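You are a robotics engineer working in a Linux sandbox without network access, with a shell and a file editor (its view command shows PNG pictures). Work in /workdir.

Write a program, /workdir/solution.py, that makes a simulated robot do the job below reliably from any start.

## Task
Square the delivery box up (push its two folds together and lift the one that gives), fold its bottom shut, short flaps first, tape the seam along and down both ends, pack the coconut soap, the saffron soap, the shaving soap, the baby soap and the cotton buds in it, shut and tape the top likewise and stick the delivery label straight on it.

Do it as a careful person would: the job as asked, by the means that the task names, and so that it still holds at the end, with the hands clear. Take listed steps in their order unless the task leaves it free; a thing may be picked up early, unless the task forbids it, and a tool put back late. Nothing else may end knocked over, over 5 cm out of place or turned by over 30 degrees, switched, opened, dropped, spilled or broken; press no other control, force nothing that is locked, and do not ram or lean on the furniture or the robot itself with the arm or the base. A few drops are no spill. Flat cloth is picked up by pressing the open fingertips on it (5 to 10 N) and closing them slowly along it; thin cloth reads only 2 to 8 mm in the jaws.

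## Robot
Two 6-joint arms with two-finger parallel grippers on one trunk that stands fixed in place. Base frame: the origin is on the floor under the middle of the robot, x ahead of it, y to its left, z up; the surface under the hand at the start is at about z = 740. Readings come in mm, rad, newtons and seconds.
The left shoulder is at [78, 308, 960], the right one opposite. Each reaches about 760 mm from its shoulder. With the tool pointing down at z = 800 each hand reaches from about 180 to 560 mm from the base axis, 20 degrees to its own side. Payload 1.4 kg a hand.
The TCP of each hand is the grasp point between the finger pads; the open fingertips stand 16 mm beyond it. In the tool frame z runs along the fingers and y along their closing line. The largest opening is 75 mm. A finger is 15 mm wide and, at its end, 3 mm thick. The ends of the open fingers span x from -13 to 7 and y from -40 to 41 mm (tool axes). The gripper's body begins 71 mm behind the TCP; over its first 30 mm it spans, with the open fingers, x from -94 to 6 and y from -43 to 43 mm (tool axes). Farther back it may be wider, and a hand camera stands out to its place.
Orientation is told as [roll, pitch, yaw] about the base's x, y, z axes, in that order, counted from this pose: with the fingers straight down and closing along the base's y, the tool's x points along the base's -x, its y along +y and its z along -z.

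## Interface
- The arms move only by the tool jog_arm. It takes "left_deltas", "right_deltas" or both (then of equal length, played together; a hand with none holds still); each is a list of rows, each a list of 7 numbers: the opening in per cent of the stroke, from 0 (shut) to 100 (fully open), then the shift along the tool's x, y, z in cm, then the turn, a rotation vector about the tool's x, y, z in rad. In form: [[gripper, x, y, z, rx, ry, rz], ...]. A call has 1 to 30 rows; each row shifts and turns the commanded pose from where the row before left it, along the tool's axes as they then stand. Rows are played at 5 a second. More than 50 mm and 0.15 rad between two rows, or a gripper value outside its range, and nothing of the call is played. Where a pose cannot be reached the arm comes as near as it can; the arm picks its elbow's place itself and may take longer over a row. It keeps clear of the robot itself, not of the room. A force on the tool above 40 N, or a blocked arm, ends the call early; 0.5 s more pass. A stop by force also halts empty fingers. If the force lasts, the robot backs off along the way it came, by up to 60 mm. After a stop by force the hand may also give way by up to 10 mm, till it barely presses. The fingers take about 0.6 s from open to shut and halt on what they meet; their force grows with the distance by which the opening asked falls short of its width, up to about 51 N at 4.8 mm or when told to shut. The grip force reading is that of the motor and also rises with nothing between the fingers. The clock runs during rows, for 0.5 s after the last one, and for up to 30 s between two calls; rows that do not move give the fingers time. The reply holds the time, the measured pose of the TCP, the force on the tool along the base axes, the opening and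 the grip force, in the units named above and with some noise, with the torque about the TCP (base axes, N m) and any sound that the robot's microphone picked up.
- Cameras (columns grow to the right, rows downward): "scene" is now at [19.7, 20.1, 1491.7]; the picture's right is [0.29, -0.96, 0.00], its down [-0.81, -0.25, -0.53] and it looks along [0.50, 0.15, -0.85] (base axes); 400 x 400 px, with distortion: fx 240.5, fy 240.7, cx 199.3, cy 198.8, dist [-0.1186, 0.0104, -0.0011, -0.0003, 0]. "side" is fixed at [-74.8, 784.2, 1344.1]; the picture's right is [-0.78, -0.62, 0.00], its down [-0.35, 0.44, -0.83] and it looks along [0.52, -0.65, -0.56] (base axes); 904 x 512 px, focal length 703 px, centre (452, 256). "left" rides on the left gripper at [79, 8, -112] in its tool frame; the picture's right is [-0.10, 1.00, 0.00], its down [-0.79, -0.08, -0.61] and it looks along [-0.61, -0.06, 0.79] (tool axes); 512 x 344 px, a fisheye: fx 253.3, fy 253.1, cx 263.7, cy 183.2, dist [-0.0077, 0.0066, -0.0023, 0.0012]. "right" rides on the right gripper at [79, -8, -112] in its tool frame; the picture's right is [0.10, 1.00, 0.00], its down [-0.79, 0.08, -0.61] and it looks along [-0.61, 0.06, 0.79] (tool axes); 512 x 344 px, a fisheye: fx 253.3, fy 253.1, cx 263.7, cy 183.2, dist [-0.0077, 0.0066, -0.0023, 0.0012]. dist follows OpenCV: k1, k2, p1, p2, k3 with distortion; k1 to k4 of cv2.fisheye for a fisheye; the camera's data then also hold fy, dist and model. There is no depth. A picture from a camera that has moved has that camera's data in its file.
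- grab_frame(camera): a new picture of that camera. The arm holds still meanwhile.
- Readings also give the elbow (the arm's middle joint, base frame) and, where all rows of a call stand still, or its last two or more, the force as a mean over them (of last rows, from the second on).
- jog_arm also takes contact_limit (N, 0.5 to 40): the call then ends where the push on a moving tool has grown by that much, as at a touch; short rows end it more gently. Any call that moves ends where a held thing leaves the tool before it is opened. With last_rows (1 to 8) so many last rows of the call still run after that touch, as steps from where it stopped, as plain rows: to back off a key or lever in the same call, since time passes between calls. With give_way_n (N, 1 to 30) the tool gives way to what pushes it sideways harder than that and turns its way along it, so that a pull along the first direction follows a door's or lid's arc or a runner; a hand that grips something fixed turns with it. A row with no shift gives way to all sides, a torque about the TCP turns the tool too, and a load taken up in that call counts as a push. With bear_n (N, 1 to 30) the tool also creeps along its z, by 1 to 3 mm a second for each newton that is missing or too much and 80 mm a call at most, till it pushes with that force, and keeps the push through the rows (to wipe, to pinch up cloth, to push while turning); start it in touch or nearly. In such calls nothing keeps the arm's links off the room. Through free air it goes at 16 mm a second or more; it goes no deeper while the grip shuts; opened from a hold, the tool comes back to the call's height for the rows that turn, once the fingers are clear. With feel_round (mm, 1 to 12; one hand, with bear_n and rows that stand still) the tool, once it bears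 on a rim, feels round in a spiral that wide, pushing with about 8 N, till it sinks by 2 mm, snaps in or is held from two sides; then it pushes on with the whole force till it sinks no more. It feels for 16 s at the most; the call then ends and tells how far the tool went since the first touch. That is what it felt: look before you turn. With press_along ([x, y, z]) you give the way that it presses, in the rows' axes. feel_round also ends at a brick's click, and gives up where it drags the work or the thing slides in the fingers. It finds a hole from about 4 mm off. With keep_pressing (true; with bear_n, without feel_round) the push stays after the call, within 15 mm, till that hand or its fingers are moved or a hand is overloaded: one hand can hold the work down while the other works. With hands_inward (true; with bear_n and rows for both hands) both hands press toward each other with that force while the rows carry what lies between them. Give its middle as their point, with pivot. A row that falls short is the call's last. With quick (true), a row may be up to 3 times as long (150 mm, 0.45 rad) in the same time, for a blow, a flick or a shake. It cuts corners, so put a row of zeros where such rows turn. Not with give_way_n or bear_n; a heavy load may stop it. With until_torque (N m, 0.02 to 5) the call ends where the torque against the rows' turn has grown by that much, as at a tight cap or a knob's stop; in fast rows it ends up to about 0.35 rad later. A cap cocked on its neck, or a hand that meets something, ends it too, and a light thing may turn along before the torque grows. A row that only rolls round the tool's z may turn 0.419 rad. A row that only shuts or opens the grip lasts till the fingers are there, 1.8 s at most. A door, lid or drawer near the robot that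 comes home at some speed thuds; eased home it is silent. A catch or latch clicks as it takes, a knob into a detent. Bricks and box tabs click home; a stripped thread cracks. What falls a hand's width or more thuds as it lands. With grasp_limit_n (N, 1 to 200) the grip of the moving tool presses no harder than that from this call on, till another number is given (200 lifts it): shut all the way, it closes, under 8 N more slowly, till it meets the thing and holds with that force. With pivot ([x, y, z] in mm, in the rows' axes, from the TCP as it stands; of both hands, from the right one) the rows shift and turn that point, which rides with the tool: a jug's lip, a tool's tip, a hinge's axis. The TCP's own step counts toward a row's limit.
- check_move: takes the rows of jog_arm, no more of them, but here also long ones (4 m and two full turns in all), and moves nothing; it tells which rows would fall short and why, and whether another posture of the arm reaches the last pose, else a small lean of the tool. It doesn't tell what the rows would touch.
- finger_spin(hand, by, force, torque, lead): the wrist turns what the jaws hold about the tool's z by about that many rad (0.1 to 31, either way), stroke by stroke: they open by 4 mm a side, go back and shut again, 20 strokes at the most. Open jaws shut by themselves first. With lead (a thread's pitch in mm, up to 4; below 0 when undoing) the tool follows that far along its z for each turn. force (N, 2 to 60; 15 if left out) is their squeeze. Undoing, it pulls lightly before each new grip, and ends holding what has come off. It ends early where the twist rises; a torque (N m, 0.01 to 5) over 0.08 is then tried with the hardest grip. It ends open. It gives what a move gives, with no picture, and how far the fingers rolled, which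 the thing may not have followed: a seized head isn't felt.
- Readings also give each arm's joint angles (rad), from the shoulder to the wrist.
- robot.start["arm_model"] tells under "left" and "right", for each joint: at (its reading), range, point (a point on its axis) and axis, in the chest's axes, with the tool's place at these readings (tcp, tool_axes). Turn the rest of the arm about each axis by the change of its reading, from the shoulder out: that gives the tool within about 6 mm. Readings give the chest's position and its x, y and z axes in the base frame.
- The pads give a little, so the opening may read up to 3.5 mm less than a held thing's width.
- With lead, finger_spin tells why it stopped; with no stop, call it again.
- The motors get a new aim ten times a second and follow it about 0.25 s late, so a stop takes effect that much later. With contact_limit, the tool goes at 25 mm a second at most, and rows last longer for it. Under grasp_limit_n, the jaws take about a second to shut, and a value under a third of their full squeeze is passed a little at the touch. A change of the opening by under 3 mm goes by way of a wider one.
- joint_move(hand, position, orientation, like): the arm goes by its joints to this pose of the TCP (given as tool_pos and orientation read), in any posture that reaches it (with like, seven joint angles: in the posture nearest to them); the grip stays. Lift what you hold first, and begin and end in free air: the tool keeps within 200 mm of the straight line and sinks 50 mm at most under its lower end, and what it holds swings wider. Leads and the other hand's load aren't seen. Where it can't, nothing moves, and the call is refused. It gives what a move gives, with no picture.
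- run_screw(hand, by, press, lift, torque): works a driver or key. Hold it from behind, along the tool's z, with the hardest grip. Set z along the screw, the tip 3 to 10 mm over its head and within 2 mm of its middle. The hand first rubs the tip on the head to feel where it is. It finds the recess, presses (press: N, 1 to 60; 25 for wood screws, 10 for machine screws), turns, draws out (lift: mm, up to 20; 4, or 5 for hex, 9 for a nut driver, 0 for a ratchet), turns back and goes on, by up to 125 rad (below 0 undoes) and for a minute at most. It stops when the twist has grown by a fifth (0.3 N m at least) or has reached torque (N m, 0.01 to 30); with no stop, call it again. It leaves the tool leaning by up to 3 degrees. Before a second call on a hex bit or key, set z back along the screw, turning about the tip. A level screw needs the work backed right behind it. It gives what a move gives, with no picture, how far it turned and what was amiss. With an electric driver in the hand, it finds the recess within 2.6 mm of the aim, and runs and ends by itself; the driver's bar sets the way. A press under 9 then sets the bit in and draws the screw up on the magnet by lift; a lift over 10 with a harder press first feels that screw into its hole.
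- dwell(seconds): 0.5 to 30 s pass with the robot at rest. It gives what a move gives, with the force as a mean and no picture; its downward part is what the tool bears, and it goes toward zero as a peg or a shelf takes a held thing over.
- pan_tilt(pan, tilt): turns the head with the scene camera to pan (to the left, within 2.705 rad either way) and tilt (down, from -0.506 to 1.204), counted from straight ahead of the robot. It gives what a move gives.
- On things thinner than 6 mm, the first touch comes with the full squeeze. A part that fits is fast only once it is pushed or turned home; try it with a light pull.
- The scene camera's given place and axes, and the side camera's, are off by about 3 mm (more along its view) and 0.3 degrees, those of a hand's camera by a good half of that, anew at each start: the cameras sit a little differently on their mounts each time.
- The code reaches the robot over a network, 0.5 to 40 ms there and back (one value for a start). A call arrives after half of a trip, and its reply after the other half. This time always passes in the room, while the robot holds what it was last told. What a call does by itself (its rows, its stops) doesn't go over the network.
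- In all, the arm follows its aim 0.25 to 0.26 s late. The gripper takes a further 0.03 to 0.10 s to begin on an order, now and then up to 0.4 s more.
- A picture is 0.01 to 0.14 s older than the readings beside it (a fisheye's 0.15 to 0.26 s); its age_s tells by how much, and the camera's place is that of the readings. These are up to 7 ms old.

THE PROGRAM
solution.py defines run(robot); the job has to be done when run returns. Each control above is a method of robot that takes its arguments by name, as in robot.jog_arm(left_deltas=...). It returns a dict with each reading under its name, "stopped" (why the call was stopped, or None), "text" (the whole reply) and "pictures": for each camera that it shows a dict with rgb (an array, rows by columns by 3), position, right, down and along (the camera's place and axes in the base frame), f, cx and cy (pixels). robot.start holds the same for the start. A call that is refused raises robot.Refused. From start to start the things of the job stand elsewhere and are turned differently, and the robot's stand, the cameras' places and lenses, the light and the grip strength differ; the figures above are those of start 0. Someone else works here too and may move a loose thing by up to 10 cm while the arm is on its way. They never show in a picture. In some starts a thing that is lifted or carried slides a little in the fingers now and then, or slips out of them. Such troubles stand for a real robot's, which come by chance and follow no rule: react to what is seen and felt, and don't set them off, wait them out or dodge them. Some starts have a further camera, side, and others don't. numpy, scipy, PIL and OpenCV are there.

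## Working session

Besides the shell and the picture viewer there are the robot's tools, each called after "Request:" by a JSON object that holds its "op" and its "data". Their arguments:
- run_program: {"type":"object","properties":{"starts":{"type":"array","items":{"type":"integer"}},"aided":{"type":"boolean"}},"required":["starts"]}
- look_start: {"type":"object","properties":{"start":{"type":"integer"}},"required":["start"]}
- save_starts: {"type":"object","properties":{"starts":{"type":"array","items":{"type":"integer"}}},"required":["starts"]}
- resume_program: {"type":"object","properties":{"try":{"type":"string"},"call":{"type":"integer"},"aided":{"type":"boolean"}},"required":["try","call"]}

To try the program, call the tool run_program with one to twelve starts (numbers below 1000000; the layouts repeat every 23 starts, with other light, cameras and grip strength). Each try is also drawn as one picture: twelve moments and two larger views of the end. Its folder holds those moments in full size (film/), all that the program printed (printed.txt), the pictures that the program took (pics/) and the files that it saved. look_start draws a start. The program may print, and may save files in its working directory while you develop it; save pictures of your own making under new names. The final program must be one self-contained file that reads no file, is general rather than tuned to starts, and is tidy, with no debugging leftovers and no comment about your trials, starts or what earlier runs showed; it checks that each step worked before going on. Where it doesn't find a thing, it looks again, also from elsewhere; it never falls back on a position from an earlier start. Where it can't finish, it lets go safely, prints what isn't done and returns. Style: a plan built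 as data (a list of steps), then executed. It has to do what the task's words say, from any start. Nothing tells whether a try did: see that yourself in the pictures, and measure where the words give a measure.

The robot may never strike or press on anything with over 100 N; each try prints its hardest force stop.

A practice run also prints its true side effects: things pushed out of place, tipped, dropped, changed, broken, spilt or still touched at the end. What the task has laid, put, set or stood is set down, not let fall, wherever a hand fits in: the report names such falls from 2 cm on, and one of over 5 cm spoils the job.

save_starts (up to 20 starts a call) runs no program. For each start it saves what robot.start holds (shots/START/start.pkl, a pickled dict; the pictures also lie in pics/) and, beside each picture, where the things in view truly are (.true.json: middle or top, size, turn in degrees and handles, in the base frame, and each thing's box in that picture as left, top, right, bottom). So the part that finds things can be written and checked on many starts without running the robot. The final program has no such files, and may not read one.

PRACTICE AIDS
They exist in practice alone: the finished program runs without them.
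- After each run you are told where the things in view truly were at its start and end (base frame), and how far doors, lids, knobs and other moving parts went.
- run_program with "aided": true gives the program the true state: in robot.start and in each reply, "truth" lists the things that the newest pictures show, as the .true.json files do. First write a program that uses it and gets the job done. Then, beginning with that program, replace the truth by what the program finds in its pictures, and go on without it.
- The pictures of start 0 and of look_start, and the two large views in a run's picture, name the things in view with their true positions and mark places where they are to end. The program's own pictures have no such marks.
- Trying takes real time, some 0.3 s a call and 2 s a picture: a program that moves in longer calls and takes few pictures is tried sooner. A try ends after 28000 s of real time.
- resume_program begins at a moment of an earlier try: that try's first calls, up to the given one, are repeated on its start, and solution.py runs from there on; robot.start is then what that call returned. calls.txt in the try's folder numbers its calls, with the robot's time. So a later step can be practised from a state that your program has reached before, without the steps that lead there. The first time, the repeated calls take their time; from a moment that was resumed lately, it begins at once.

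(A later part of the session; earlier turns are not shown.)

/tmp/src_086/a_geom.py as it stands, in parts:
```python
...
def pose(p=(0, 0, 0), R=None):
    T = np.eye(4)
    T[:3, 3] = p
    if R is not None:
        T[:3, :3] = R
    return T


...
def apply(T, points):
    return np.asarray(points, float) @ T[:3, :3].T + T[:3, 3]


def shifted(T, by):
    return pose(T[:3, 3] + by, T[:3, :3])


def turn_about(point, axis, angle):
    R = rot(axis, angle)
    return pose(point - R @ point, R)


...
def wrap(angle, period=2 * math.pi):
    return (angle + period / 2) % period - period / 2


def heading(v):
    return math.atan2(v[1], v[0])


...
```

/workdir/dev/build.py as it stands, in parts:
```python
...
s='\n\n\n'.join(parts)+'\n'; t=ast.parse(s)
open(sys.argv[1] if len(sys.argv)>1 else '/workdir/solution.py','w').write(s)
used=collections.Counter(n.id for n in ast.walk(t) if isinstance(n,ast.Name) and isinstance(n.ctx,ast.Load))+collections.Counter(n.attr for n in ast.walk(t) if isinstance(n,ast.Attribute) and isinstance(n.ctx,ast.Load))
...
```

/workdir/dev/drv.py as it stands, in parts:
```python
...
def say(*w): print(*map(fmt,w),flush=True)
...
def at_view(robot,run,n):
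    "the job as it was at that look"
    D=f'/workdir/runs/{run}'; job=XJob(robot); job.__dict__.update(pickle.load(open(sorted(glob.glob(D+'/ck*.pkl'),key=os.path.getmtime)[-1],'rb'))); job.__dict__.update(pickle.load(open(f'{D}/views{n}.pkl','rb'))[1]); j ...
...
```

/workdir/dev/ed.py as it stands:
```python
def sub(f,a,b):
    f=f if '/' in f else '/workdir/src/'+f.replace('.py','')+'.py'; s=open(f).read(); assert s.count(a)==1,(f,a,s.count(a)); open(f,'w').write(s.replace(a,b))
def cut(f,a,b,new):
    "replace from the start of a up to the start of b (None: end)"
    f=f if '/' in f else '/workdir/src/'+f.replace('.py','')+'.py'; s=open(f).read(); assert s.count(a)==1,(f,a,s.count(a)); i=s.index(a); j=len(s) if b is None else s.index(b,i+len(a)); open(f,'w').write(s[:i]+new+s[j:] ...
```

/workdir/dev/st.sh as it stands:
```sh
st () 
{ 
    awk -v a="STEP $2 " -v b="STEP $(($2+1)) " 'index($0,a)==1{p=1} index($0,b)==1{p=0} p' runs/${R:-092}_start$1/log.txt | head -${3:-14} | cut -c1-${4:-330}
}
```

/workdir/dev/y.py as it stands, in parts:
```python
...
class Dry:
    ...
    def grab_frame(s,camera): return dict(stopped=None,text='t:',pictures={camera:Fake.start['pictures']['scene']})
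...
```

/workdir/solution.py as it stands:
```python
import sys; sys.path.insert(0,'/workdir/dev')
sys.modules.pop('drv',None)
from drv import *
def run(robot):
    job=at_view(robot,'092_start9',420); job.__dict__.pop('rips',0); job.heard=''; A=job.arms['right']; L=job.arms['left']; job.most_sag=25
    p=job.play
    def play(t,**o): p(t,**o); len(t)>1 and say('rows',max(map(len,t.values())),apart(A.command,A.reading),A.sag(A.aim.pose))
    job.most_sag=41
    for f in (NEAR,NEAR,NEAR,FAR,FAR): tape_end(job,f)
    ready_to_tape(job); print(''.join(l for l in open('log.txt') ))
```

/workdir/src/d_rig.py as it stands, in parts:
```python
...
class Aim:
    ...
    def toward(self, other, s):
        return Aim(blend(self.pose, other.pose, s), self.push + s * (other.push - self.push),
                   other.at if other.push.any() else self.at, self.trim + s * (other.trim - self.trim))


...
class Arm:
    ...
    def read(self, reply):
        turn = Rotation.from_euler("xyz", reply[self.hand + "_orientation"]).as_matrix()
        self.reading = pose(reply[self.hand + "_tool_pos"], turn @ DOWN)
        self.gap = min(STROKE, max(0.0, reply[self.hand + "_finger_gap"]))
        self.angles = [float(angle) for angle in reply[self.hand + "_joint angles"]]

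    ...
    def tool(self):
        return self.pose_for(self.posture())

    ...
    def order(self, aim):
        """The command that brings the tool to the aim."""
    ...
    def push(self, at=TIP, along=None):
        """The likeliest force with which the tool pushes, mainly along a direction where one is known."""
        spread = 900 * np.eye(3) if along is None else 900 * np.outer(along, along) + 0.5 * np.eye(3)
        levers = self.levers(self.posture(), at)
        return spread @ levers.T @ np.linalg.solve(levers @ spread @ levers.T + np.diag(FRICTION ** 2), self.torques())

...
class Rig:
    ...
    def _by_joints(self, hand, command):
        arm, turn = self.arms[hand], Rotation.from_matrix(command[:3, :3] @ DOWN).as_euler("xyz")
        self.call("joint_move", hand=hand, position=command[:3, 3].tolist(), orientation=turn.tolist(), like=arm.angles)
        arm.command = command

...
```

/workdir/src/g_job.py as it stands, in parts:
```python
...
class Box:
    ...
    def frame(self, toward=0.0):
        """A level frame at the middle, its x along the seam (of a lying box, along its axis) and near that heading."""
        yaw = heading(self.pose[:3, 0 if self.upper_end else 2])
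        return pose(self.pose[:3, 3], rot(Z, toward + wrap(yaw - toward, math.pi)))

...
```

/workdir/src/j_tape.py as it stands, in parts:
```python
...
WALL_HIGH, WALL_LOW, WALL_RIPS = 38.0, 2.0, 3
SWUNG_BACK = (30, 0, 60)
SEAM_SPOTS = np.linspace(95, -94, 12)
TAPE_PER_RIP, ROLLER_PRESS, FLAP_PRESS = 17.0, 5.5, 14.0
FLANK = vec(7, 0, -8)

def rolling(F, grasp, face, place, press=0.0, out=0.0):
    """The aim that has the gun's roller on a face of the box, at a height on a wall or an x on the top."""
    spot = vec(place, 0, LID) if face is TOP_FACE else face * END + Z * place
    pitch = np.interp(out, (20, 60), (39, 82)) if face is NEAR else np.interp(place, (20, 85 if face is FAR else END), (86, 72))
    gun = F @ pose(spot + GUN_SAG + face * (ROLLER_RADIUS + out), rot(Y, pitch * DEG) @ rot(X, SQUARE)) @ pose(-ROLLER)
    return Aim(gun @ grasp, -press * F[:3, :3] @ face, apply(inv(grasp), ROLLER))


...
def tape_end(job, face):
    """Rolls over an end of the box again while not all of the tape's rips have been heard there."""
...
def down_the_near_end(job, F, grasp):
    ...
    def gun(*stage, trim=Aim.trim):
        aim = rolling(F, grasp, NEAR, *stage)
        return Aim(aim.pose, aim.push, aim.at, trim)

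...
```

Request:
{"op": "resume_program", "data": {"try": "092_start9", "call": 420}}

```text
start 9: the program ran to its end; ended at 981 s after 130 calls; force stops 0; side effects: order gun is still touched; picture: runs/103_start9/film.png
truly, at the start (base frame, mm): delivery box middle [312.0, 64.0, 742.0], turned -78.0 degrees; coconut soap middle [274.0, 240.0, 766.0], turned -108.0 degrees; delivery box inside top [268.0, 54.0, 813.0], turned -78.0 degrees; saffron soap middle [363.0, 229.0, 766.0], turned 80.0 degrees; shaving soap middle [527.0, 27.0, 760.0], turned 174.0 degrees; baby soap middle [465.0, 234.0, 764.0], turned 142.0 degrees; cotton buds middle [535.0, 114.0, 762.0], turned 97.0 degrees; delivery label middle [312.0, -307.0, 815.0], turned -114.0 degrees; delivery box back bottom flap middle [257.0, -91.0, 751.0], turned to 0.0 degrees (shut 90.0, open 0.0); delivery box back wall middle [342.0, -73.0, 751.0], turned to 178.0 degrees (shut 90.0, open 0.0); delivery box right bottom flap middle [267.0, -120.0, 744.0], turned to -0.0 degrees (shut 90.0, open 0.0); delivery box right wall middle [348.0, -103.0, 744.0], turned to 2.0 degrees (shut 90.0, open 0.0); delivery box front bottom flap middle [227.0, 45.0, 742.0], turned to 0.0 degrees (shut 90.0, open 0.0); delivery box left bottom flap middle [225.0, 75.0, 748.0], turned to 0.0 degrees (shut 90.0, open 0.0); delivery box back top flap middle [426.0, -55.0, 751.0], turned to 0.0 degrees (shut 90.0, open 0.0); delivery box left wall middle [305.0, 93.0, 748.0], turned to 2.0 degrees (shut 90.0, open 0.0)
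truly, at the end (base frame, mm): delivery box middle [423.0, -19.0, 861.0], turned 7.0 degrees; coconut soap middle [259.0, 266.0, 766.0], turned 85.0 degrees; delivery box inside top [414.0, 52.0, 906.0], turned 7.0 degrees; saffron soap middle [552.0, 238.0, 766.0], turned 88.0 degrees; shaving soap middle [553.0, 151.0, 760.0], turned 94.0 degrees; baby soap middle [478.0, 251.0, 764.0], turned 128.0 degrees; cotton buds middle [350.0, 293.0, 762.0], turned 5.0 degrees; delivery label middle [312.0, -307.0, 815.0], turned -114.0 degrees; delivery box left wall middle [316.0, 41.0, 861.0], turned to 87.3 degrees (shut 90.0, open 0.0); delivery box left bottom flap middle [352.0, 44.0, 908.0], turned to 89.7 degrees (shut 90.0, open 0.0); red tape gun middle [575.0, 60.0, 1042.0], turned 34.0 degrees; delivery box left top flap middle [317.0, 41.0, 779.0], turned to 1.2 degrees (shut 90.0, open 0.0); delivery box front bottom flap middle [418.0, 17.0, 912.0], turned to 90.1 degrees (shut 90.0, open 0.0); delivery box back bottom flap middle [417.0, 89.0, 912.0], turned to 89.9 degrees (shut 90.0, open 0.0); delivery box back wall middle [413.0, 124.0, 861.0], turned to 92.7 degrees (shut 90.0, open 0.0); delivery box right bottom flap middle [483.0, 62.0, 908.0], turned to 89.7 degrees (shut 90.0, open 0.0)
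truly, parts that move: delivery box back bottom flap turns from 90 (shut) to 0 (open) degrees: 0 at the start, 0 to 90.3 on the way, 89.9 at the end; delivery box back wall turns from 90 (shut) to 0 (open) degrees: 178 at the start, 92.7 to 178 on the way, 92.7 at the end; delivery box right bottom flap turns from 90 (shut) to 0 (open) degrees: -0 at the start, -0 to 90 on the way, 89.7 at the end; delivery box right wall turns from 90 (shut) to 0 (open) degrees: 2 at the start, 2 to 87.3 on the way, 87.3 at the end; delivery box front bottom flap turns from 90 (shut) to 0 (open) degrees: 0 at the start, 0 to 90.3 on the way, 90.1 at the end; delivery box left bottom flap turns from 90 (shut) to 0 (open) degrees: 0 at the start, 0 to 90 on the way, 89.7 at the end; delivery box back top flap turns from 90 (shut) to 0 (open) degrees: 0 at the start, 0 to 1.1 on the way, 0.5 at the end; delivery box left wall turns from 90 (shut) to 0 (open) degrees: 2 at the start, 2 to 87.3 on the way, 87.3 at the end

   424 box 0.88 [0 0 0 88] 
   424 hold gun 0.42 [0.32 -0.18 -0.50] [-0.02 0.06 0.02] [0.32 0.97 0.59] 
   424 helper 34 [34 4.8 -28] | S | missed 0 
   442 box 0.84 [-3 0 2 88] 
   442 hold gun 0.60 [-3.4 0.12 1.3] [0.47 -3.6 -0.05] [-0.09 -0.05 -0.21] 
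   442 helper 32 [34 4.8 -28] | S | missed 1 
   460 box 0.83 [-4 -3 3 88] 
   460 hold gun 0.64 [0.19 -0.00 0.68] [0.16 0.48 0.12] [0.16 -0.01 0.06] 
   460 helper 32 [34 4.8 -28] | S | missed 1 
   477 box 0.86 [-3 -4 2 88] 
   477 hold gun 0.54 [0.38 0.12 0.25] [0.07 0.25 0.06] [0.16 -0.03 0.14] 
   477 helper 32 [34 4.8 -28] | S | missed 1 
   495 box 0.86 [-4 -3 2 88] 
   495 hold gun 0.53 [-0.33 -0.01 0.60] [0.02 0.30 -0.16] [0.11 -0.08 0.08] 
   495 helper 32 [34 4.8 -28] | S | missed 0 
   512 box 0.86 [-3 -1 2 88] 
   512 hold gun 0.63 [0.14 -0.07 -0.16] [-0.14 0.16 -0.15] [0.13 -0.03 0.10] 
   512 helper 34 [-1.4 32 41] | 7:1 | 7:1 | 13:2 | 18:2 | 19:2 | 29:2 | 35:3 | missed 0 
   531 box 0.76 [2 1 0 88] 
   531 hold gun 0.33 [0.22 0.04 1.5] [0.12 0.89 -0.96] [0.60 -0.21 -0.50] 
   531 helper 34 [-1.4 32 41] | S | 5:1 | 10:2 | 12:2 | 16:2 | 24:2 | 31:3 | missed 0 
   550 box 0.77 [2 0 0 88] 
   550 hold gun 0.32 [-0.24 0.11 0.01] [0.24 -0.19 0.11] [0.54 -0.13 -0.60]
```

```bash
cd /workdir && cat > /tmp/e.py <<'EOF'
from ed import *
sub('j_tape','        aim = rolling(F, grasp, NEAR, *stage)\n','        aim = rolling(F @ AGAINST_SWERVE, grasp, NEAR, *stage)\n')
sub('j_tape','SWUNG_BACK = (30, 0, 60)\n','SWUNG_BACK = (30, 0, 60)\n# Pressed on the near wall, the soft wrist lets the gun swerve to the left.\nAGAINST_SWERVE = shifted(turn_about(NEAR * END, Z, -2 * DEG), -2 * Y)\n')
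s=open('solution.py').read().replace("(NEAR,NEAR,NEAR,FAR,FAR)","(NEAR,NEAR,NEAR,NEAR)").replace("for l in open('log.txt') ","for l in open('log.txt') if 'hold' not in l")
open('solution.py','w').write(s)
EOF
dev/py /tmp/e.py
```

```text
(no output)
```

Request:
{"op": "resume_program", "data": {"try": "092_start9", "call": 420}}

```text
start 9: the program ran to its end; ended at 1062 s after 157 calls; force stops 0; side effects: order gun is still touched; picture: runs/104_start9/film.png
truly, at the start (base frame, mm): delivery box middle [312.0, 64.0, 742.0], turned -78.0 degrees; coconut soap middle [274.0, 240.0, 766.0], turned -108.0 degrees; delivery box inside top [268.0, 54.0, 813.0], turned -78.0 degrees; saffron soap middle [363.0, 229.0, 766.0], turned 80.0 degrees; shaving soap middle [527.0, 27.0, 760.0], turned 174.0 degrees; baby soap middle [465.0, 234.0, 764.0], turned 142.0 degrees; cotton buds middle [535.0, 114.0, 762.0], turned 97.0 degrees; delivery label middle [312.0, -307.0, 815.0], turned -114.0 degrees; delivery box back bottom flap middle [257.0, -91.0, 751.0], turned to 0.0 degrees (shut 90.0, open 0.0); delivery box back wall middle [342.0, -73.0, 751.0], turned to 178.0 degrees (shut 90.0, open 0.0); delivery box right bottom flap middle [267.0, -120.0, 744.0], turned to -0.0 degrees (shut 90.0, open 0.0); delivery box right wall middle [348.0, -103.0, 744.0], turned to 2.0 degrees (shut 90.0, open 0.0); delivery box front bottom flap middle [227.0, 45.0, 742.0], turned to 0.0 degrees (shut 90.0, open 0.0); delivery box left bottom flap middle [225.0, 75.0, 748.0], turned to 0.0 degrees (shut 90.0, open 0.0); delivery box back top flap middle [426.0, -55.0, 751.0], turned to 0.0 degrees (shut 90.0, open 0.0); delivery box left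 wall middle [305.0, 93.0, 748.0], turned to 2.0 degrees (shut 90.0, open 0.0)
truly, at the end (base frame, mm): delivery box middle [405.0, -17.0, 861.0], turned 7.0 degrees; coconut soap middle [259.0, 266.0, 766.0], turned 85.0 degrees; delivery box inside top [396.0, 54.0, 906.0], turned 7.0 degrees; saffron soap middle [552.0, 238.0, 766.0], turned 88.0 degrees; shaving soap middle [553.0, 151.0, 760.0], turned 94.0 degrees; baby soap middle [478.0, 251.0, 764.0], turned 128.0 degrees; cotton buds middle [350.0, 293.0, 762.0], turned 5.0 degrees; delivery label middle [312.0, -307.0, 815.0], turned -114.0 degrees; red tape gun middle [257.0, 25.0, 1112.0], turned 37.0 degrees; delivery box back bottom flap middle [398.0, 91.0, 912.0], turned to 89.8 degrees (shut 90.0, open 0.0); delivery box back wall middle [394.0, 126.0, 861.0], turned to 92.7 degrees (shut 90.0, open 0.0); delivery box left bottom flap middle [334.0, 45.0, 908.0], turned to 89.7 degrees (shut 90.0, open 0.0); delivery box left wall middle [298.0, 42.0, 861.0], turned to 87.3 degrees (shut 90.0, open 0.0); delivery box front bottom flap middle [401.0, 18.0, 912.0], turned to 90.0 degrees (shut 90.0, open 0.0); delivery box right bottom flap middle [465.0, 64.0, 908.0], turned to 89.7 degrees (shut 90.0, open 0.0); delivery box back top flap middle [394.0, 126.0, 775.0], turned to 0.2 degrees (shut 90.0, open 0.0)
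truly, parts that move: delivery box back bottom flap turns from 90 (shut) to 0 (open) degrees: 0 at the start, 0 to 90.3 on the way, 89.8 at the end; delivery box back wall turns from 90 (shut) to 0 (open) degrees: 178 at the start, 92.7 to 178 on the way, 92.7 at the end; delivery box right bottom flap turns from 90 (shut) to 0 (open) degrees: -0 at the start, -0 to 90 on the way, 89.7 at the end; delivery box right wall turns from 90 (shut) to 0 (open) degrees: 2 at the start, 2 to 87.3 on the way, 87.3 at the end; delivery box front bottom flap turns from 90 (shut) to 0 (open) degrees: 0 at the start, 0 to 90.3 on the way, 90 at the end; delivery box left bottom flap turns from 90 (shut) to 0 (open) degrees: 0 at the start, 0 to 90 on the way, 89.7 at the end; delivery box back top flap turns from 90 (shut) to 0 (open) degrees: 0 at the start, 0 to 1 on the way, 0.2 at the end; delivery box left wall turns from 90 (shut) to 0 (open) degrees: 2 at the start, 2 to 87.3 on the way, 87.3 at the end

   424 box 0.87 [0 0 0 88] 
   424 helper 35 [34 4.8 -28] | S | missed 0 
   442 box 0.86 [-3 1 1 88] 
   442 helper 32 [34 4.8 -28] | S | missed 1 
   460 box 0.81 [-4 -2 1 88] 
   460 helper 33 [34 4.8 -28] | S | missed 1 
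   477 box 0.87 [-4 -1 1 88] 
   477 helper 33 [34 4.8 -28] | S | missed 1 
   493 box 0.85 [-2 -1 2 88] 
   493 helper 35 [34 4.8 -28] | S | missed 1 
   508 box 0.85 [-3 -1 1 88] 
   508 helper 35 [34 4.8 -28] | S | missed 0 
   525 box 0.82 [-3 -1 1 88] 
   525 helper 35 [34 4.8 -28] | S | missed 1 
   542 box 0.83 [-3 -1 1 88] 
   542 helper 35 [34 4.8 -28] | S | missed 1 
   559 box 0.81 [-4 -1 1 88] 
   559 helper 35 [34 4.8 -28] | S | missed 0 
   577 box 0.82 [-4 -1 1 88]
```

```bash
cd /workdir && . dev/st.sh; grep -h "gun lean\|gun gap" runs/092_start{16,13,4,3,10,18}/log.txt | awk '{printf "%s %s; ", $3=="lean"?$5:"gap", $3=="lean"?"":$4}'; echo; st 4 15 30 200; st 5 27 20 200; sed -n 1,140p src/i_goods.py
```

```text
30 ; gap 35; 28 ; gap 34; 20 ; gap 22; 20 ; gap 22; 30 ; gap 34; 28 ; gap 22; 26 ; gap 22; 20 ; gap 22; 20 ; gap 22; 22 ; gap 22; 20 ; gap 22; 10 ; gap 22; 8.0 ; gap 22; 24 ; gap 22; 22 ; gap 22; 
STEP 15 call 430 t 796: pack the shaving soap 
   430 slot 6.0 8.0 [-45 -31 180 13 -5.0 16] 
   433 close look shaving soap 0.21 (2.3 0.37) 
   442 shaving soap 0.74 <507 377 67> | err [2 3] 1 
   442 slot 4.8 8.0 [-40 -31 179 12 -7.9 14] 
   445 close look shaving soap 0.59 (3.9 0.05) | err [-2 1] -2 
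   450 close look shaving soap 0.62 (3.1 0.05) | err [1 1] 1 
   455 close look shaving soap 0.59 (4.7 0.00) | err [-3 0] 0 
   456 TROUBLE the fingers missed the shaving soap pack:323 lift_packet:141 
   465 box 0.91 [1 0 0 88 0 0 3 0] | err [2 0 0] c=88 
   472 shaving soap 0.74 <509 376 69> | err [2 2] 2 
   477 box 0.95 [-2 -1 -1 88] | err [-1 -1 0] c=88 
   477 packed coconut soap 0.64 (0.98 0.01) <51 33 0> 
   477 packed saffron soap 0.73 (0.24 0.01) <49 -22 1> | err [-1 -1 0] c=88 
   477 slot 4.6 8.0 [-37 -31 180 12 -8.1 13] 
   480 close look shaving soap 0.56 (5.3 0.05) | err [-3 3] -1 
   485 close look shaving soap 0.64 (5.0 0.01) | err [1 1] -1 
   490 close look shaving soap 0.59 (2.8 0.07) | err [-1 0] -5 
   491 TROUBLE the fingers missed the shaving soap pack:323 lift_packet:141 
   500 box 0.91 [2 1 1 88 0 0 3 0] | err [2 0 0] c=88 
   507 shaving soap 0.76 <507 377 64> | err [2 2] -1 
   512 box 0.96 [-2 -2 -1 88] | err [-1 -1 0] c=88 
   512 packed coconut soap 0.62 (0.44 0.01) <51 33 -0> 
   512 packed saffron soap 0.71 (0.69 0.00) <49 -21 1> | err [-1 -1 0] c=88 
   512 slot 4.4 5.8 [-40 -32 180 12 -7.4 14] 
   515 close look shaving soap 0.57 (4.0 0.08) | err [-2 3] -6 
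   520 close look shaving soap 0.55 (1.0 0.18) | err [-2 2] 5 
   521 slot 4.4 8.0 [-40 -32 180 12 -7.4 14] 
   524 close look shaving soap 0.52 (1.6 0.08) | err [-4 3] 0 
   527 close look shaving soap 0.68 (4.8 0.02) | err [1 0] 1 
STEP 27 call 897 t 1598: stick the label on 
   899 label left 2.5 [92 45 1.0] 
   902 label seen 0.92 (1.1 0.00) | err [0 -2] -1 
  ! 905 jog_arm stopped in row 1 (left hand): the force on the tool passed its limit at 40 N (the readings are from after the stop); the commanded pose is now the measured one [-0.02 0.02 -0.00 -0.04 
   906 TROUBLE stopped in row 1 (left hand): the force on the tool passed its limit at 40 N (the readings are from after the stop); the commanded pose is now the measured one stick_label:73 take_label
   913 box 0.88 [-2 2 1 90] | err [1 1 0] f=90 r=90 b=90 l=90 c=90 
   915 label left 3.6 [92 45 0.53] 
   918 label seen 0.92 (1.9 0.01) | err [1 -3] 0 
   927 label gap 0.00 
   932 box 0.76 [-2 0 -1 90] | err [-2 1 0] f=90 r=90 b=90 l=90 c=90 
   932 hold label 0.98 [0.92 -0.17 -5.1] [0.87 -0.04 0.62] [0.08 0.44 -0.55] 
   932 label tilt 10 24 [105 50] 
   cpu 4.6 
from h_box import *

# ----------------------------------------------------------------------------------------------
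# Picking things up and setting them down
# ----------------------------------------------------------------------------------------------

# Where each packet goes in the box (x, y, yaw, lean about its length), and how it is held (shift, tilt):
# the hand fits in only with its camera toward an end wall and tilted up.
SLOTS = {
    "coconut soap": (50, 31, 0, 7, 3, 2),
    "saffron soap": (50, -31, 0, -8, 4, 4),
    "shaving soap": (-45, -31, 180, 13, -5, 16),
    "baby soap": (52, 0, 0, 0, 8, 8),
    "cotton buds": (-50, 28, 180, -6, 4, 4),
}
BOX_FLOOR = 2 * CARD
PACKET_GRIP, FARTHEST_SLIDE = 22, 20.0
PARTING = pose((61, 0, 29), aimed(math.pi, -7 * DEG)) @ pose(-TIP)
HOLD_DOUBT = vec(0.004, 0, 0.004, 0, 0.3, 0)


def size_of(job, name):
    return 2 * job.kinds[name].seen[0][1]


def carried_balls(job, name, grasp):
    """Balls in the tool frame that stand for a held thing; grasp is the tool's pose in the thing's frame."""
    solid = placed(inv(grasp), job.kinds[name].solid)
    points = np.unique(lattice([(T, np.maximum(half - 10, 0)) for T, half in solid], 32).round(), axis=0)
    return np.c_[points, np.full(len(points), min(13, 3 + min(half.min() for _, half in solid)))]


def hold(job, hand, name, grasp, weight, centre):
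    slides = (0, FARTHEST_SLIDE) if name in GOODS else (0,)
    balls = np.vstack([carried_balls(job, name, shifted(grasp, slide * Z)) for slide in slides])
    job.arms[hand].carry(weight, apply(inv(grasp), centre), balls)
    job.held[hand] = name, grasp
    job.things.pop(name, None)
    job.places.pop(name, None)


def look_anew(job, name):
    """Finds a thing that is not where it was; a packet may have tipped over."""
    job.things.pop(name, None)
    job.places.pop(name, None)
    views, kinds = job.watch_box(), None
    job.travel(**PARKED)
    if name in GOODS:
        colour, (length, width, height) = GOODS[name]
        kinds = [packet(colour, size) for size in ((length, width, height), (length, height, width), (height, width, length))]
    job.locate(name, job.look("scene") + views[1:], kinds)


def still_there(job, hand, name):
    """Looks at a thing from close by, corrects its place, and tells whether it has stayed near that."""
    expected = job.places.pop(name)
    seen, score = job.kinds[name].refine(job.look(hand), expected, job.blocks([name]), (12, 6, 3))
    job.note("close look", name, score, apart(seen, expected))
    if score > 0.38:
        job.put(name, seen)
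    return name in job.places and max(vec(*apart(seen, expected)) / (8, 9 * DEG)) < 1


def reach_for(job, name, choose):
    """Brings the open fingers round a thing, watching it on the way; returns the hand and the rest of the choice."""
    for _ in range(5):
        if name not in job.places:
            look_anew(job, name)
        hand, approach, gap, *rest = choose()
        start = job.above(hand, job.places[name] @ approach, 85)
        job.make_way(hand, [start, job.places[name] @ approach])
        job.open_to(**{hand: STROKE})
        job.travel(**{hand: start})
        for distance in (36, 0):
            if not still_there(job, hand, name):
                break
            job.open_to(**{hand: gap})
            job.arrive(**{hand: job.above(hand, job.places[name] @ approach, distance)})
        else:
            if still_there(job, hand, name):
                return hand, *rest
        job.follow(**{hand: start})
    raise Trouble(f"the {name} is not to be found twice in one place")


def set_down(job, hand, T, gap, rise=45):
    """Lowers the held thing to the pose T unless it meets something, lets go of it and draws the hand up."""
    arm, (name, grasp) = job.arms[hand], job.held[hand]
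    job.arrive(**{hand: job.above(hand, T @ grasp, 60, Z)})
    for height in (36, 18, 5, 3):
        job.feel(8, GENTLE, **{hand: job.above(hand, T @ grasp, height, Z)})
        job.note("|", -arm.shortfall())
        if arm.gap < 10:
            raise Trouble(f"the {name} slipped out of the fingers")
        if arm.shortfall()[2] < -9:
            job.follow(**{hand: job.above(hand, T @ grasp, 60, Z)})
            raise Trouble(f"the {name} met something on its way down")
    arm.carry()
    job.follow(3, **{hand: Aim(T @ grasp, -Z, trim=arm.aim.trim)})
    job.grip(**{hand: gap})
    del job.held[hand]
    job.put(name, flat_pose(*T[:2, 3], heading(T[:3, 0])))
    job.follow(**{hand: job.above(hand, arm.aim.pose, rise, Z)})


def packet_grasp(size, shift, tilt, depth=14.0):
    return pose((shift, 0, size[2] - depth), aimed(math.pi, -tilt * DEG)) @ pose(-TIP)


def packet_approach(size, grasp, about, lean):
    """The grasp from either end, and leaning about the packet's length; the packet comes round as the jaws shut."""
    return pose(R=rot(Z, math.pi * (about > 0))) @ turn_about(grasp[:3, 3] - 8 * Z, X, lean * DEG) @ grasp


def ease_of_picking(job, hand, name, T, floor=-np.inf):
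    """How comfortably the hand comes down to the pose T and goes up again; the box is given a wider berth."""
    blocks = job.blocks([name, "box"]) + [(middle, half + 10 * abs(job.box.upper_end)) for middle, half in job.box.blocks]
    ease = job.ease(hand, [T, T @ pose((0, 0, -40))], blocks, min(STROKE, size_of(job, name)[1] + 16), floor=floor)
    if ease <= floor:
        return ease
    return min(ease, job.ease(hand, [job.above(hand, T, 85), job.above(hand, T, 65, Z)], blocks, STROKE) + 4)


def best_approach(job, hand, name, place, grasp):
    options = [(packet_approach(size_of(job, name), grasp, about, lean), abs(lean))
               for lean in (0, -9, 9, -18, 18) for about in (0, 1)]
    best = -np.inf, None
    for approach, lean in options:
        ease = min(8, ease_of_picking(job, hand, name, place @ approach, best[0])) - lean / 6
        best = max(best, (ease, approach), key=merit)
        if ease == 8:
            break
    return best


def lift_packet(job, hand, name, grasp):
    size, arm = size_of(job, name), job.arms[hand]
    job.grip(PACKET_GRIP, **{hand: 0})
    if not -6 < arm.gap - size[1] < 14:
        del job.places[name]
```

```bash
cd /workdir && cat > solution.py <<'EOF'
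import sys; sys.path.insert(0,'/workdir/dev')
sys.modules.pop('drv',None)
from drv import *
from scipy.optimize import least_squares
def run(robot):
    job=at_view(robot,'092_start9',420); job.__dict__.pop('rips',0); job.heard=''; A=job.arms['right']; L=job.arms['left']
    def truth():
        T={t['name']:t for t in robot.grab_frame(camera='scene')['truth']}; g=T['red tape gun']; G=A.tool()@inv(job.held['right'][1]); b=T['delivery box']
        def f(w):
            R=Rotation.from_rotvec(w*DEG).as_matrix()@G[:3,:3]; h=np.hypot(*R[:2,0])
            return np.r_[wrap(heading(R[:,0])/DEG-g['yaw'],360)*h/0.3,(math.acos(R[2,2])/DEG-g['tilt'])/0.3,w/(4,1,4)]
        w=least_squares(f,np.zeros(3)).x; R=Rotation.from_rotvec(w*DEG).as_matrix()@G[:3,:3]
        B=pose(b['centre'],rot(Z,b['yaw']*DEG))@pose((0,71.5,0))
        return apply(inv(B),vec(*g['centre'])+R@(ROLLER-29*Z)),'est',apply(inv(job.box.frame())@G,ROLLER),'yaw',g['yaw'],g['tilt'],b['yaw'],A.push(A.aim.at,X)[0]
    f=job.follow; n=[0]
    def follow(pace=10.,*a,**k):
        if isinstance(pace,tuple):
            say('start',*truth()); n[0]+=1
            if n[0]>1:
                R,Lf=k['right'],k['left']; st=[(R[0],Lf[0]),(R[1],Lf[1])]+[(R[1].toward(R[2],s),Lf[1]) for s in (.25,.5,.75,1)]
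                for r,l in st:
                    h=job.heard
                    if l is not L.aim: L.aim=l; job._by_joints('left',L.order(l))
                    A.aim=r; job._by_joints('right',A.order(r)); say(*truth(),job.heard[len(h):])
                return f(pace[4:],right=R[4:],left=Lf[4:])
        f(pace,*a,**k)
    job.follow=follow
    for _ in range(2): tape_end(job,NEAR)
    print(open('log.txt').read())
EOF
```

```text
(no output)
```

Request:
{"op": "resume_program", "data": {"try": "092_start9", "call": 420, "aided": true}}

```text
start 9: the program ran to its end; ended at 912 s after 112 calls; force stops 0; side effects: order gun is still touched; picture: runs/105_start9/film.png
truly, at the start (base frame, mm): delivery box middle [312.0, 64.0, 742.0], turned -78.0 degrees; coconut soap middle [274.0, 240.0, 766.0], turned -108.0 degrees; delivery box inside top [268.0, 54.0, 813.0], turned -78.0 degrees; saffron soap middle [363.0, 229.0, 766.0], turned 80.0 degrees; shaving soap middle [527.0, 27.0, 760.0], turned 174.0 degrees; baby soap middle [465.0, 234.0, 764.0], turned 142.0 degrees; cotton buds middle [535.0, 114.0, 762.0], turned 97.0 degrees; delivery label middle [312.0, -307.0, 815.0], turned -114.0 degrees; delivery box back bottom flap middle [257.0, -91.0, 751.0], turned to 0.0 degrees (shut 90.0, open 0.0); delivery box back wall middle [342.0, -73.0, 751.0], turned to 178.0 degrees (shut 90.0, open 0.0); delivery box right bottom flap middle [267.0, -120.0, 744.0], turned to -0.0 degrees (shut 90.0, open 0.0); delivery box right wall middle [348.0, -103.0, 744.0], turned to 2.0 degrees (shut 90.0, open 0.0); delivery box front bottom flap middle [227.0, 45.0, 742.0], turned to 0.0 degrees (shut 90.0, open 0.0); delivery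 box left bottom flap middle [225.0, 75.0, 748.0], turned to 0.0 degrees (shut 90.0, open 0.0); delivery box back top flap middle [426.0, -55.0, 751.0], turned to 0.0 degrees (shut 90.0, open 0.0); delivery box left wall middle [305.0, 93.0, 748.0], turned to 2.0 degrees (shut 90.0, open 0.0)
truly, at the end (base frame, mm): delivery box middle [411.0, -16.0, 861.0], turned 2.0 degrees; coconut soap middle [259.0, 266.0, 766.0], turned 85.0 degrees; delivery box inside top [409.0, 56.0, 906.0], turned 2.0 degrees; saffron soap middle [552.0, 238.0, 766.0], turned 88.0 degrees; shaving soap middle [553.0, 151.0, 760.0], turned 94.0 degrees; baby soap middle [478.0, 251.0, 764.0], turned 128.0 degrees; cotton buds middle [350.0, 293.0, 762.0], turned 5.0 degrees; delivery label middle [312.0, -307.0, 815.0], turned -114.0 degrees; red tape gun middle [272.0, 46.0, 1111.0], turned 29.0 degrees; delivery box back bottom flap middle [414.0, 93.0, 912.0], turned to 90.2 degrees (shut 90.0, open 0.0); delivery box back wall middle [413.0, 128.0, 861.0], turned to 92.7 degrees (shut 90.0, open 0.0); delivery box left bottom flap middle [346.0, 53.0, 908.0], turned to 89.8 degrees (shut 90.0, open 0.0); delivery box left wall middle [310.0, 53.0, 861.0], turned to 87.3 degrees (shut 90.0, open 0.0); delivery box front bottom flap middle [410.0, 20.0, 912.0], turned to 90.1 degrees (shut 90.0, open 0.0); delivery box right bottom flap middle [478.0, 60.0, 908.0], turned to 89.8 degrees (shut 90.0, open 0.0); delivery box back top flap middle [413.0, 128.0, 775.0], turned to 0.9 degrees (shut 90.0, open 0.0)
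truly, parts that move: delivery box back bottom flap turns from 90 (shut) to 0 (open) degrees: 0 at the start, 0 to 90.3 on the way, 90.2 at the end; delivery box back wall turns from 90 (shut) to 0 (open) degrees: 178 at the start, 92.7 to 178 on the way, 92.7 at the end; delivery box right bottom flap turns from 90 (shut) to 0 (open) degrees: -0 at the start, -0 to 90 on the way, 89.8 at the end; delivery box right wall turns from 90 (shut) to 0 (open) degrees: 2 at the start, 2 to 87.3 on the way, 87.3 at the end; delivery box front bottom flap turns from 90 (shut) to 0 (open) degrees: 0 at the start, 0 to 90.3 on the way, 90.1 at the end; delivery box left bottom flap turns from 90 (shut) to 0 (open) degrees: 0 at the start, 0 to 90 on the way, 89.8 at the end; delivery box back top flap turns from 90 (shut) to 0 (open) degrees: 0 at the start, 0 to 1.1 on the way, 0.9 at the end; delivery box left wall turns from 90 (shut) to 0 (open) degrees: 2 at the start, 2 to 87.3 on the way, 87.3 at the end
start [-110 9.2 44] est [-123 0.51 45] yaw -2.0 93 -2.0 -0.15
start [-108 -7.6 37] est [-124 -2.2 42] yaw -2.0 93 -2.0 -0.22
[-106 -2.4 34] est [-121 -2.3 41] yaw -1.0 93 -1.0 2.1 
[-106 -2.4 35] est [-119 -2.7 41] yaw -1.0 93 -1.0 5.8 heard: rip
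[-105 -1.3 28] est [-119 0.07 34] yaw -1.0 93 -1.0 5.8 
[-105 1.0 18] est [-119 0.55 25] yaw 0.00 93 -1.0 5.8 
[-105 1.0 8.1] est [-119 0.06 15] yaw 0.00 93 -1.0 5.8 heard: rip
[-106 1.0 -2.0] est [-119 0.25 4.4] yaw 0.00 93 -1.0 5.9 
start [-111 -5.1 40] est [-123 -0.79 42] yaw 0.00 93 -1.0 -0.50
[-107 -3.2 39] est [-117 -3.6 42] yaw 0.00 93 0.00 1.4 
[-107 -3.1 39] est [-117 -3.4 41] yaw 0.00 93 0.00 5.2 heard: rip
[-107 -2.1 31] est [-117 -1.3 34] yaw 0.00 93 0.00 5.3 
[-107 -1.1 22] est [-117 -0.83 24] yaw 0.00 93 0.00 5.3 
[-107 -0.15 11] est [-117 -1.4 14] yaw 0.00 93 0.00 5.2 heard: rip
[-107 -0.15 1.2] est [-117 -1.3 3.7] yaw 0.00 93 0.00 5.3 
start [-112 -3.4 42] est [-124 1.2 44] yaw 2.0 93 0.00 -0.28
[-107 -0.98 40] est [-119 -2.4 42] yaw 1.0 93 2.0 1.7 heard: rip
[-106 1.4 39] est [-119 -1.6 41] yaw 2.0 93 2.0 5.4 
[-105 2.3 30] est [-119 -0.05 32] yaw 2.0 93 2.0 5.4 heard: rip
[-105 3.3 20] est [-119 0.60 22] yaw 2.0 93 2.0 5.4 
[-105 3.3 9.6] est [-119 0.33 12] yaw 2.0 93 2.0 5.5 heard: rip
[-105 3.3 -1.3] est [-119 -0.28 1.2] yaw 2.0 93 2.0 5.4 

   424 box 0.87 [0 0 0 88] | err [3 -1 1] f=90 r=90 b=90 l=90 c=87 
   424 hold gun 0.42 [0.32 -0.18 -0.50] [-0.02 0.06 0.02] [0.32 0.97 0.59] 
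   424 helper 35 [34 4.8 -28] | S | missed 0 
   440 box 0.86 [-5 -1 1 88] | err [4 -1 1] f=90 r=90 b=90 l=90 c=87 
   440 hold gun 0.62 [-2.9 0.03 0.34] [0.02 -3.2 0.27] [0.03 -0.02 -0.08] 
   440 helper 32 [34 4.8 -28] | S | missed 1 
   465 box 0.77 [-1 -1 1 88] | err [4 -1 1] f=90 r=90 b=90 l=90 c=87 
   465 hold gun 0.49 [5.7 0.14 0.90] [0.33 -0.13 0.15] [0.05 -0.40 -0.07] 
   465 helper 35 [34 4.8 -28] | S | missed 1 
   489 box 0.86 [-4 -2 1 88] | err [4 0 1] f=90 r=90 b=90 l=90 c=87 
   489 hold gun 0.55 [0.21 0.03 -0.02] [0.17 0.33 0.02] [0.12 -0.21 -0.02] 
   489 helper 35 [34 4.8 -28] | S | missed 0
```

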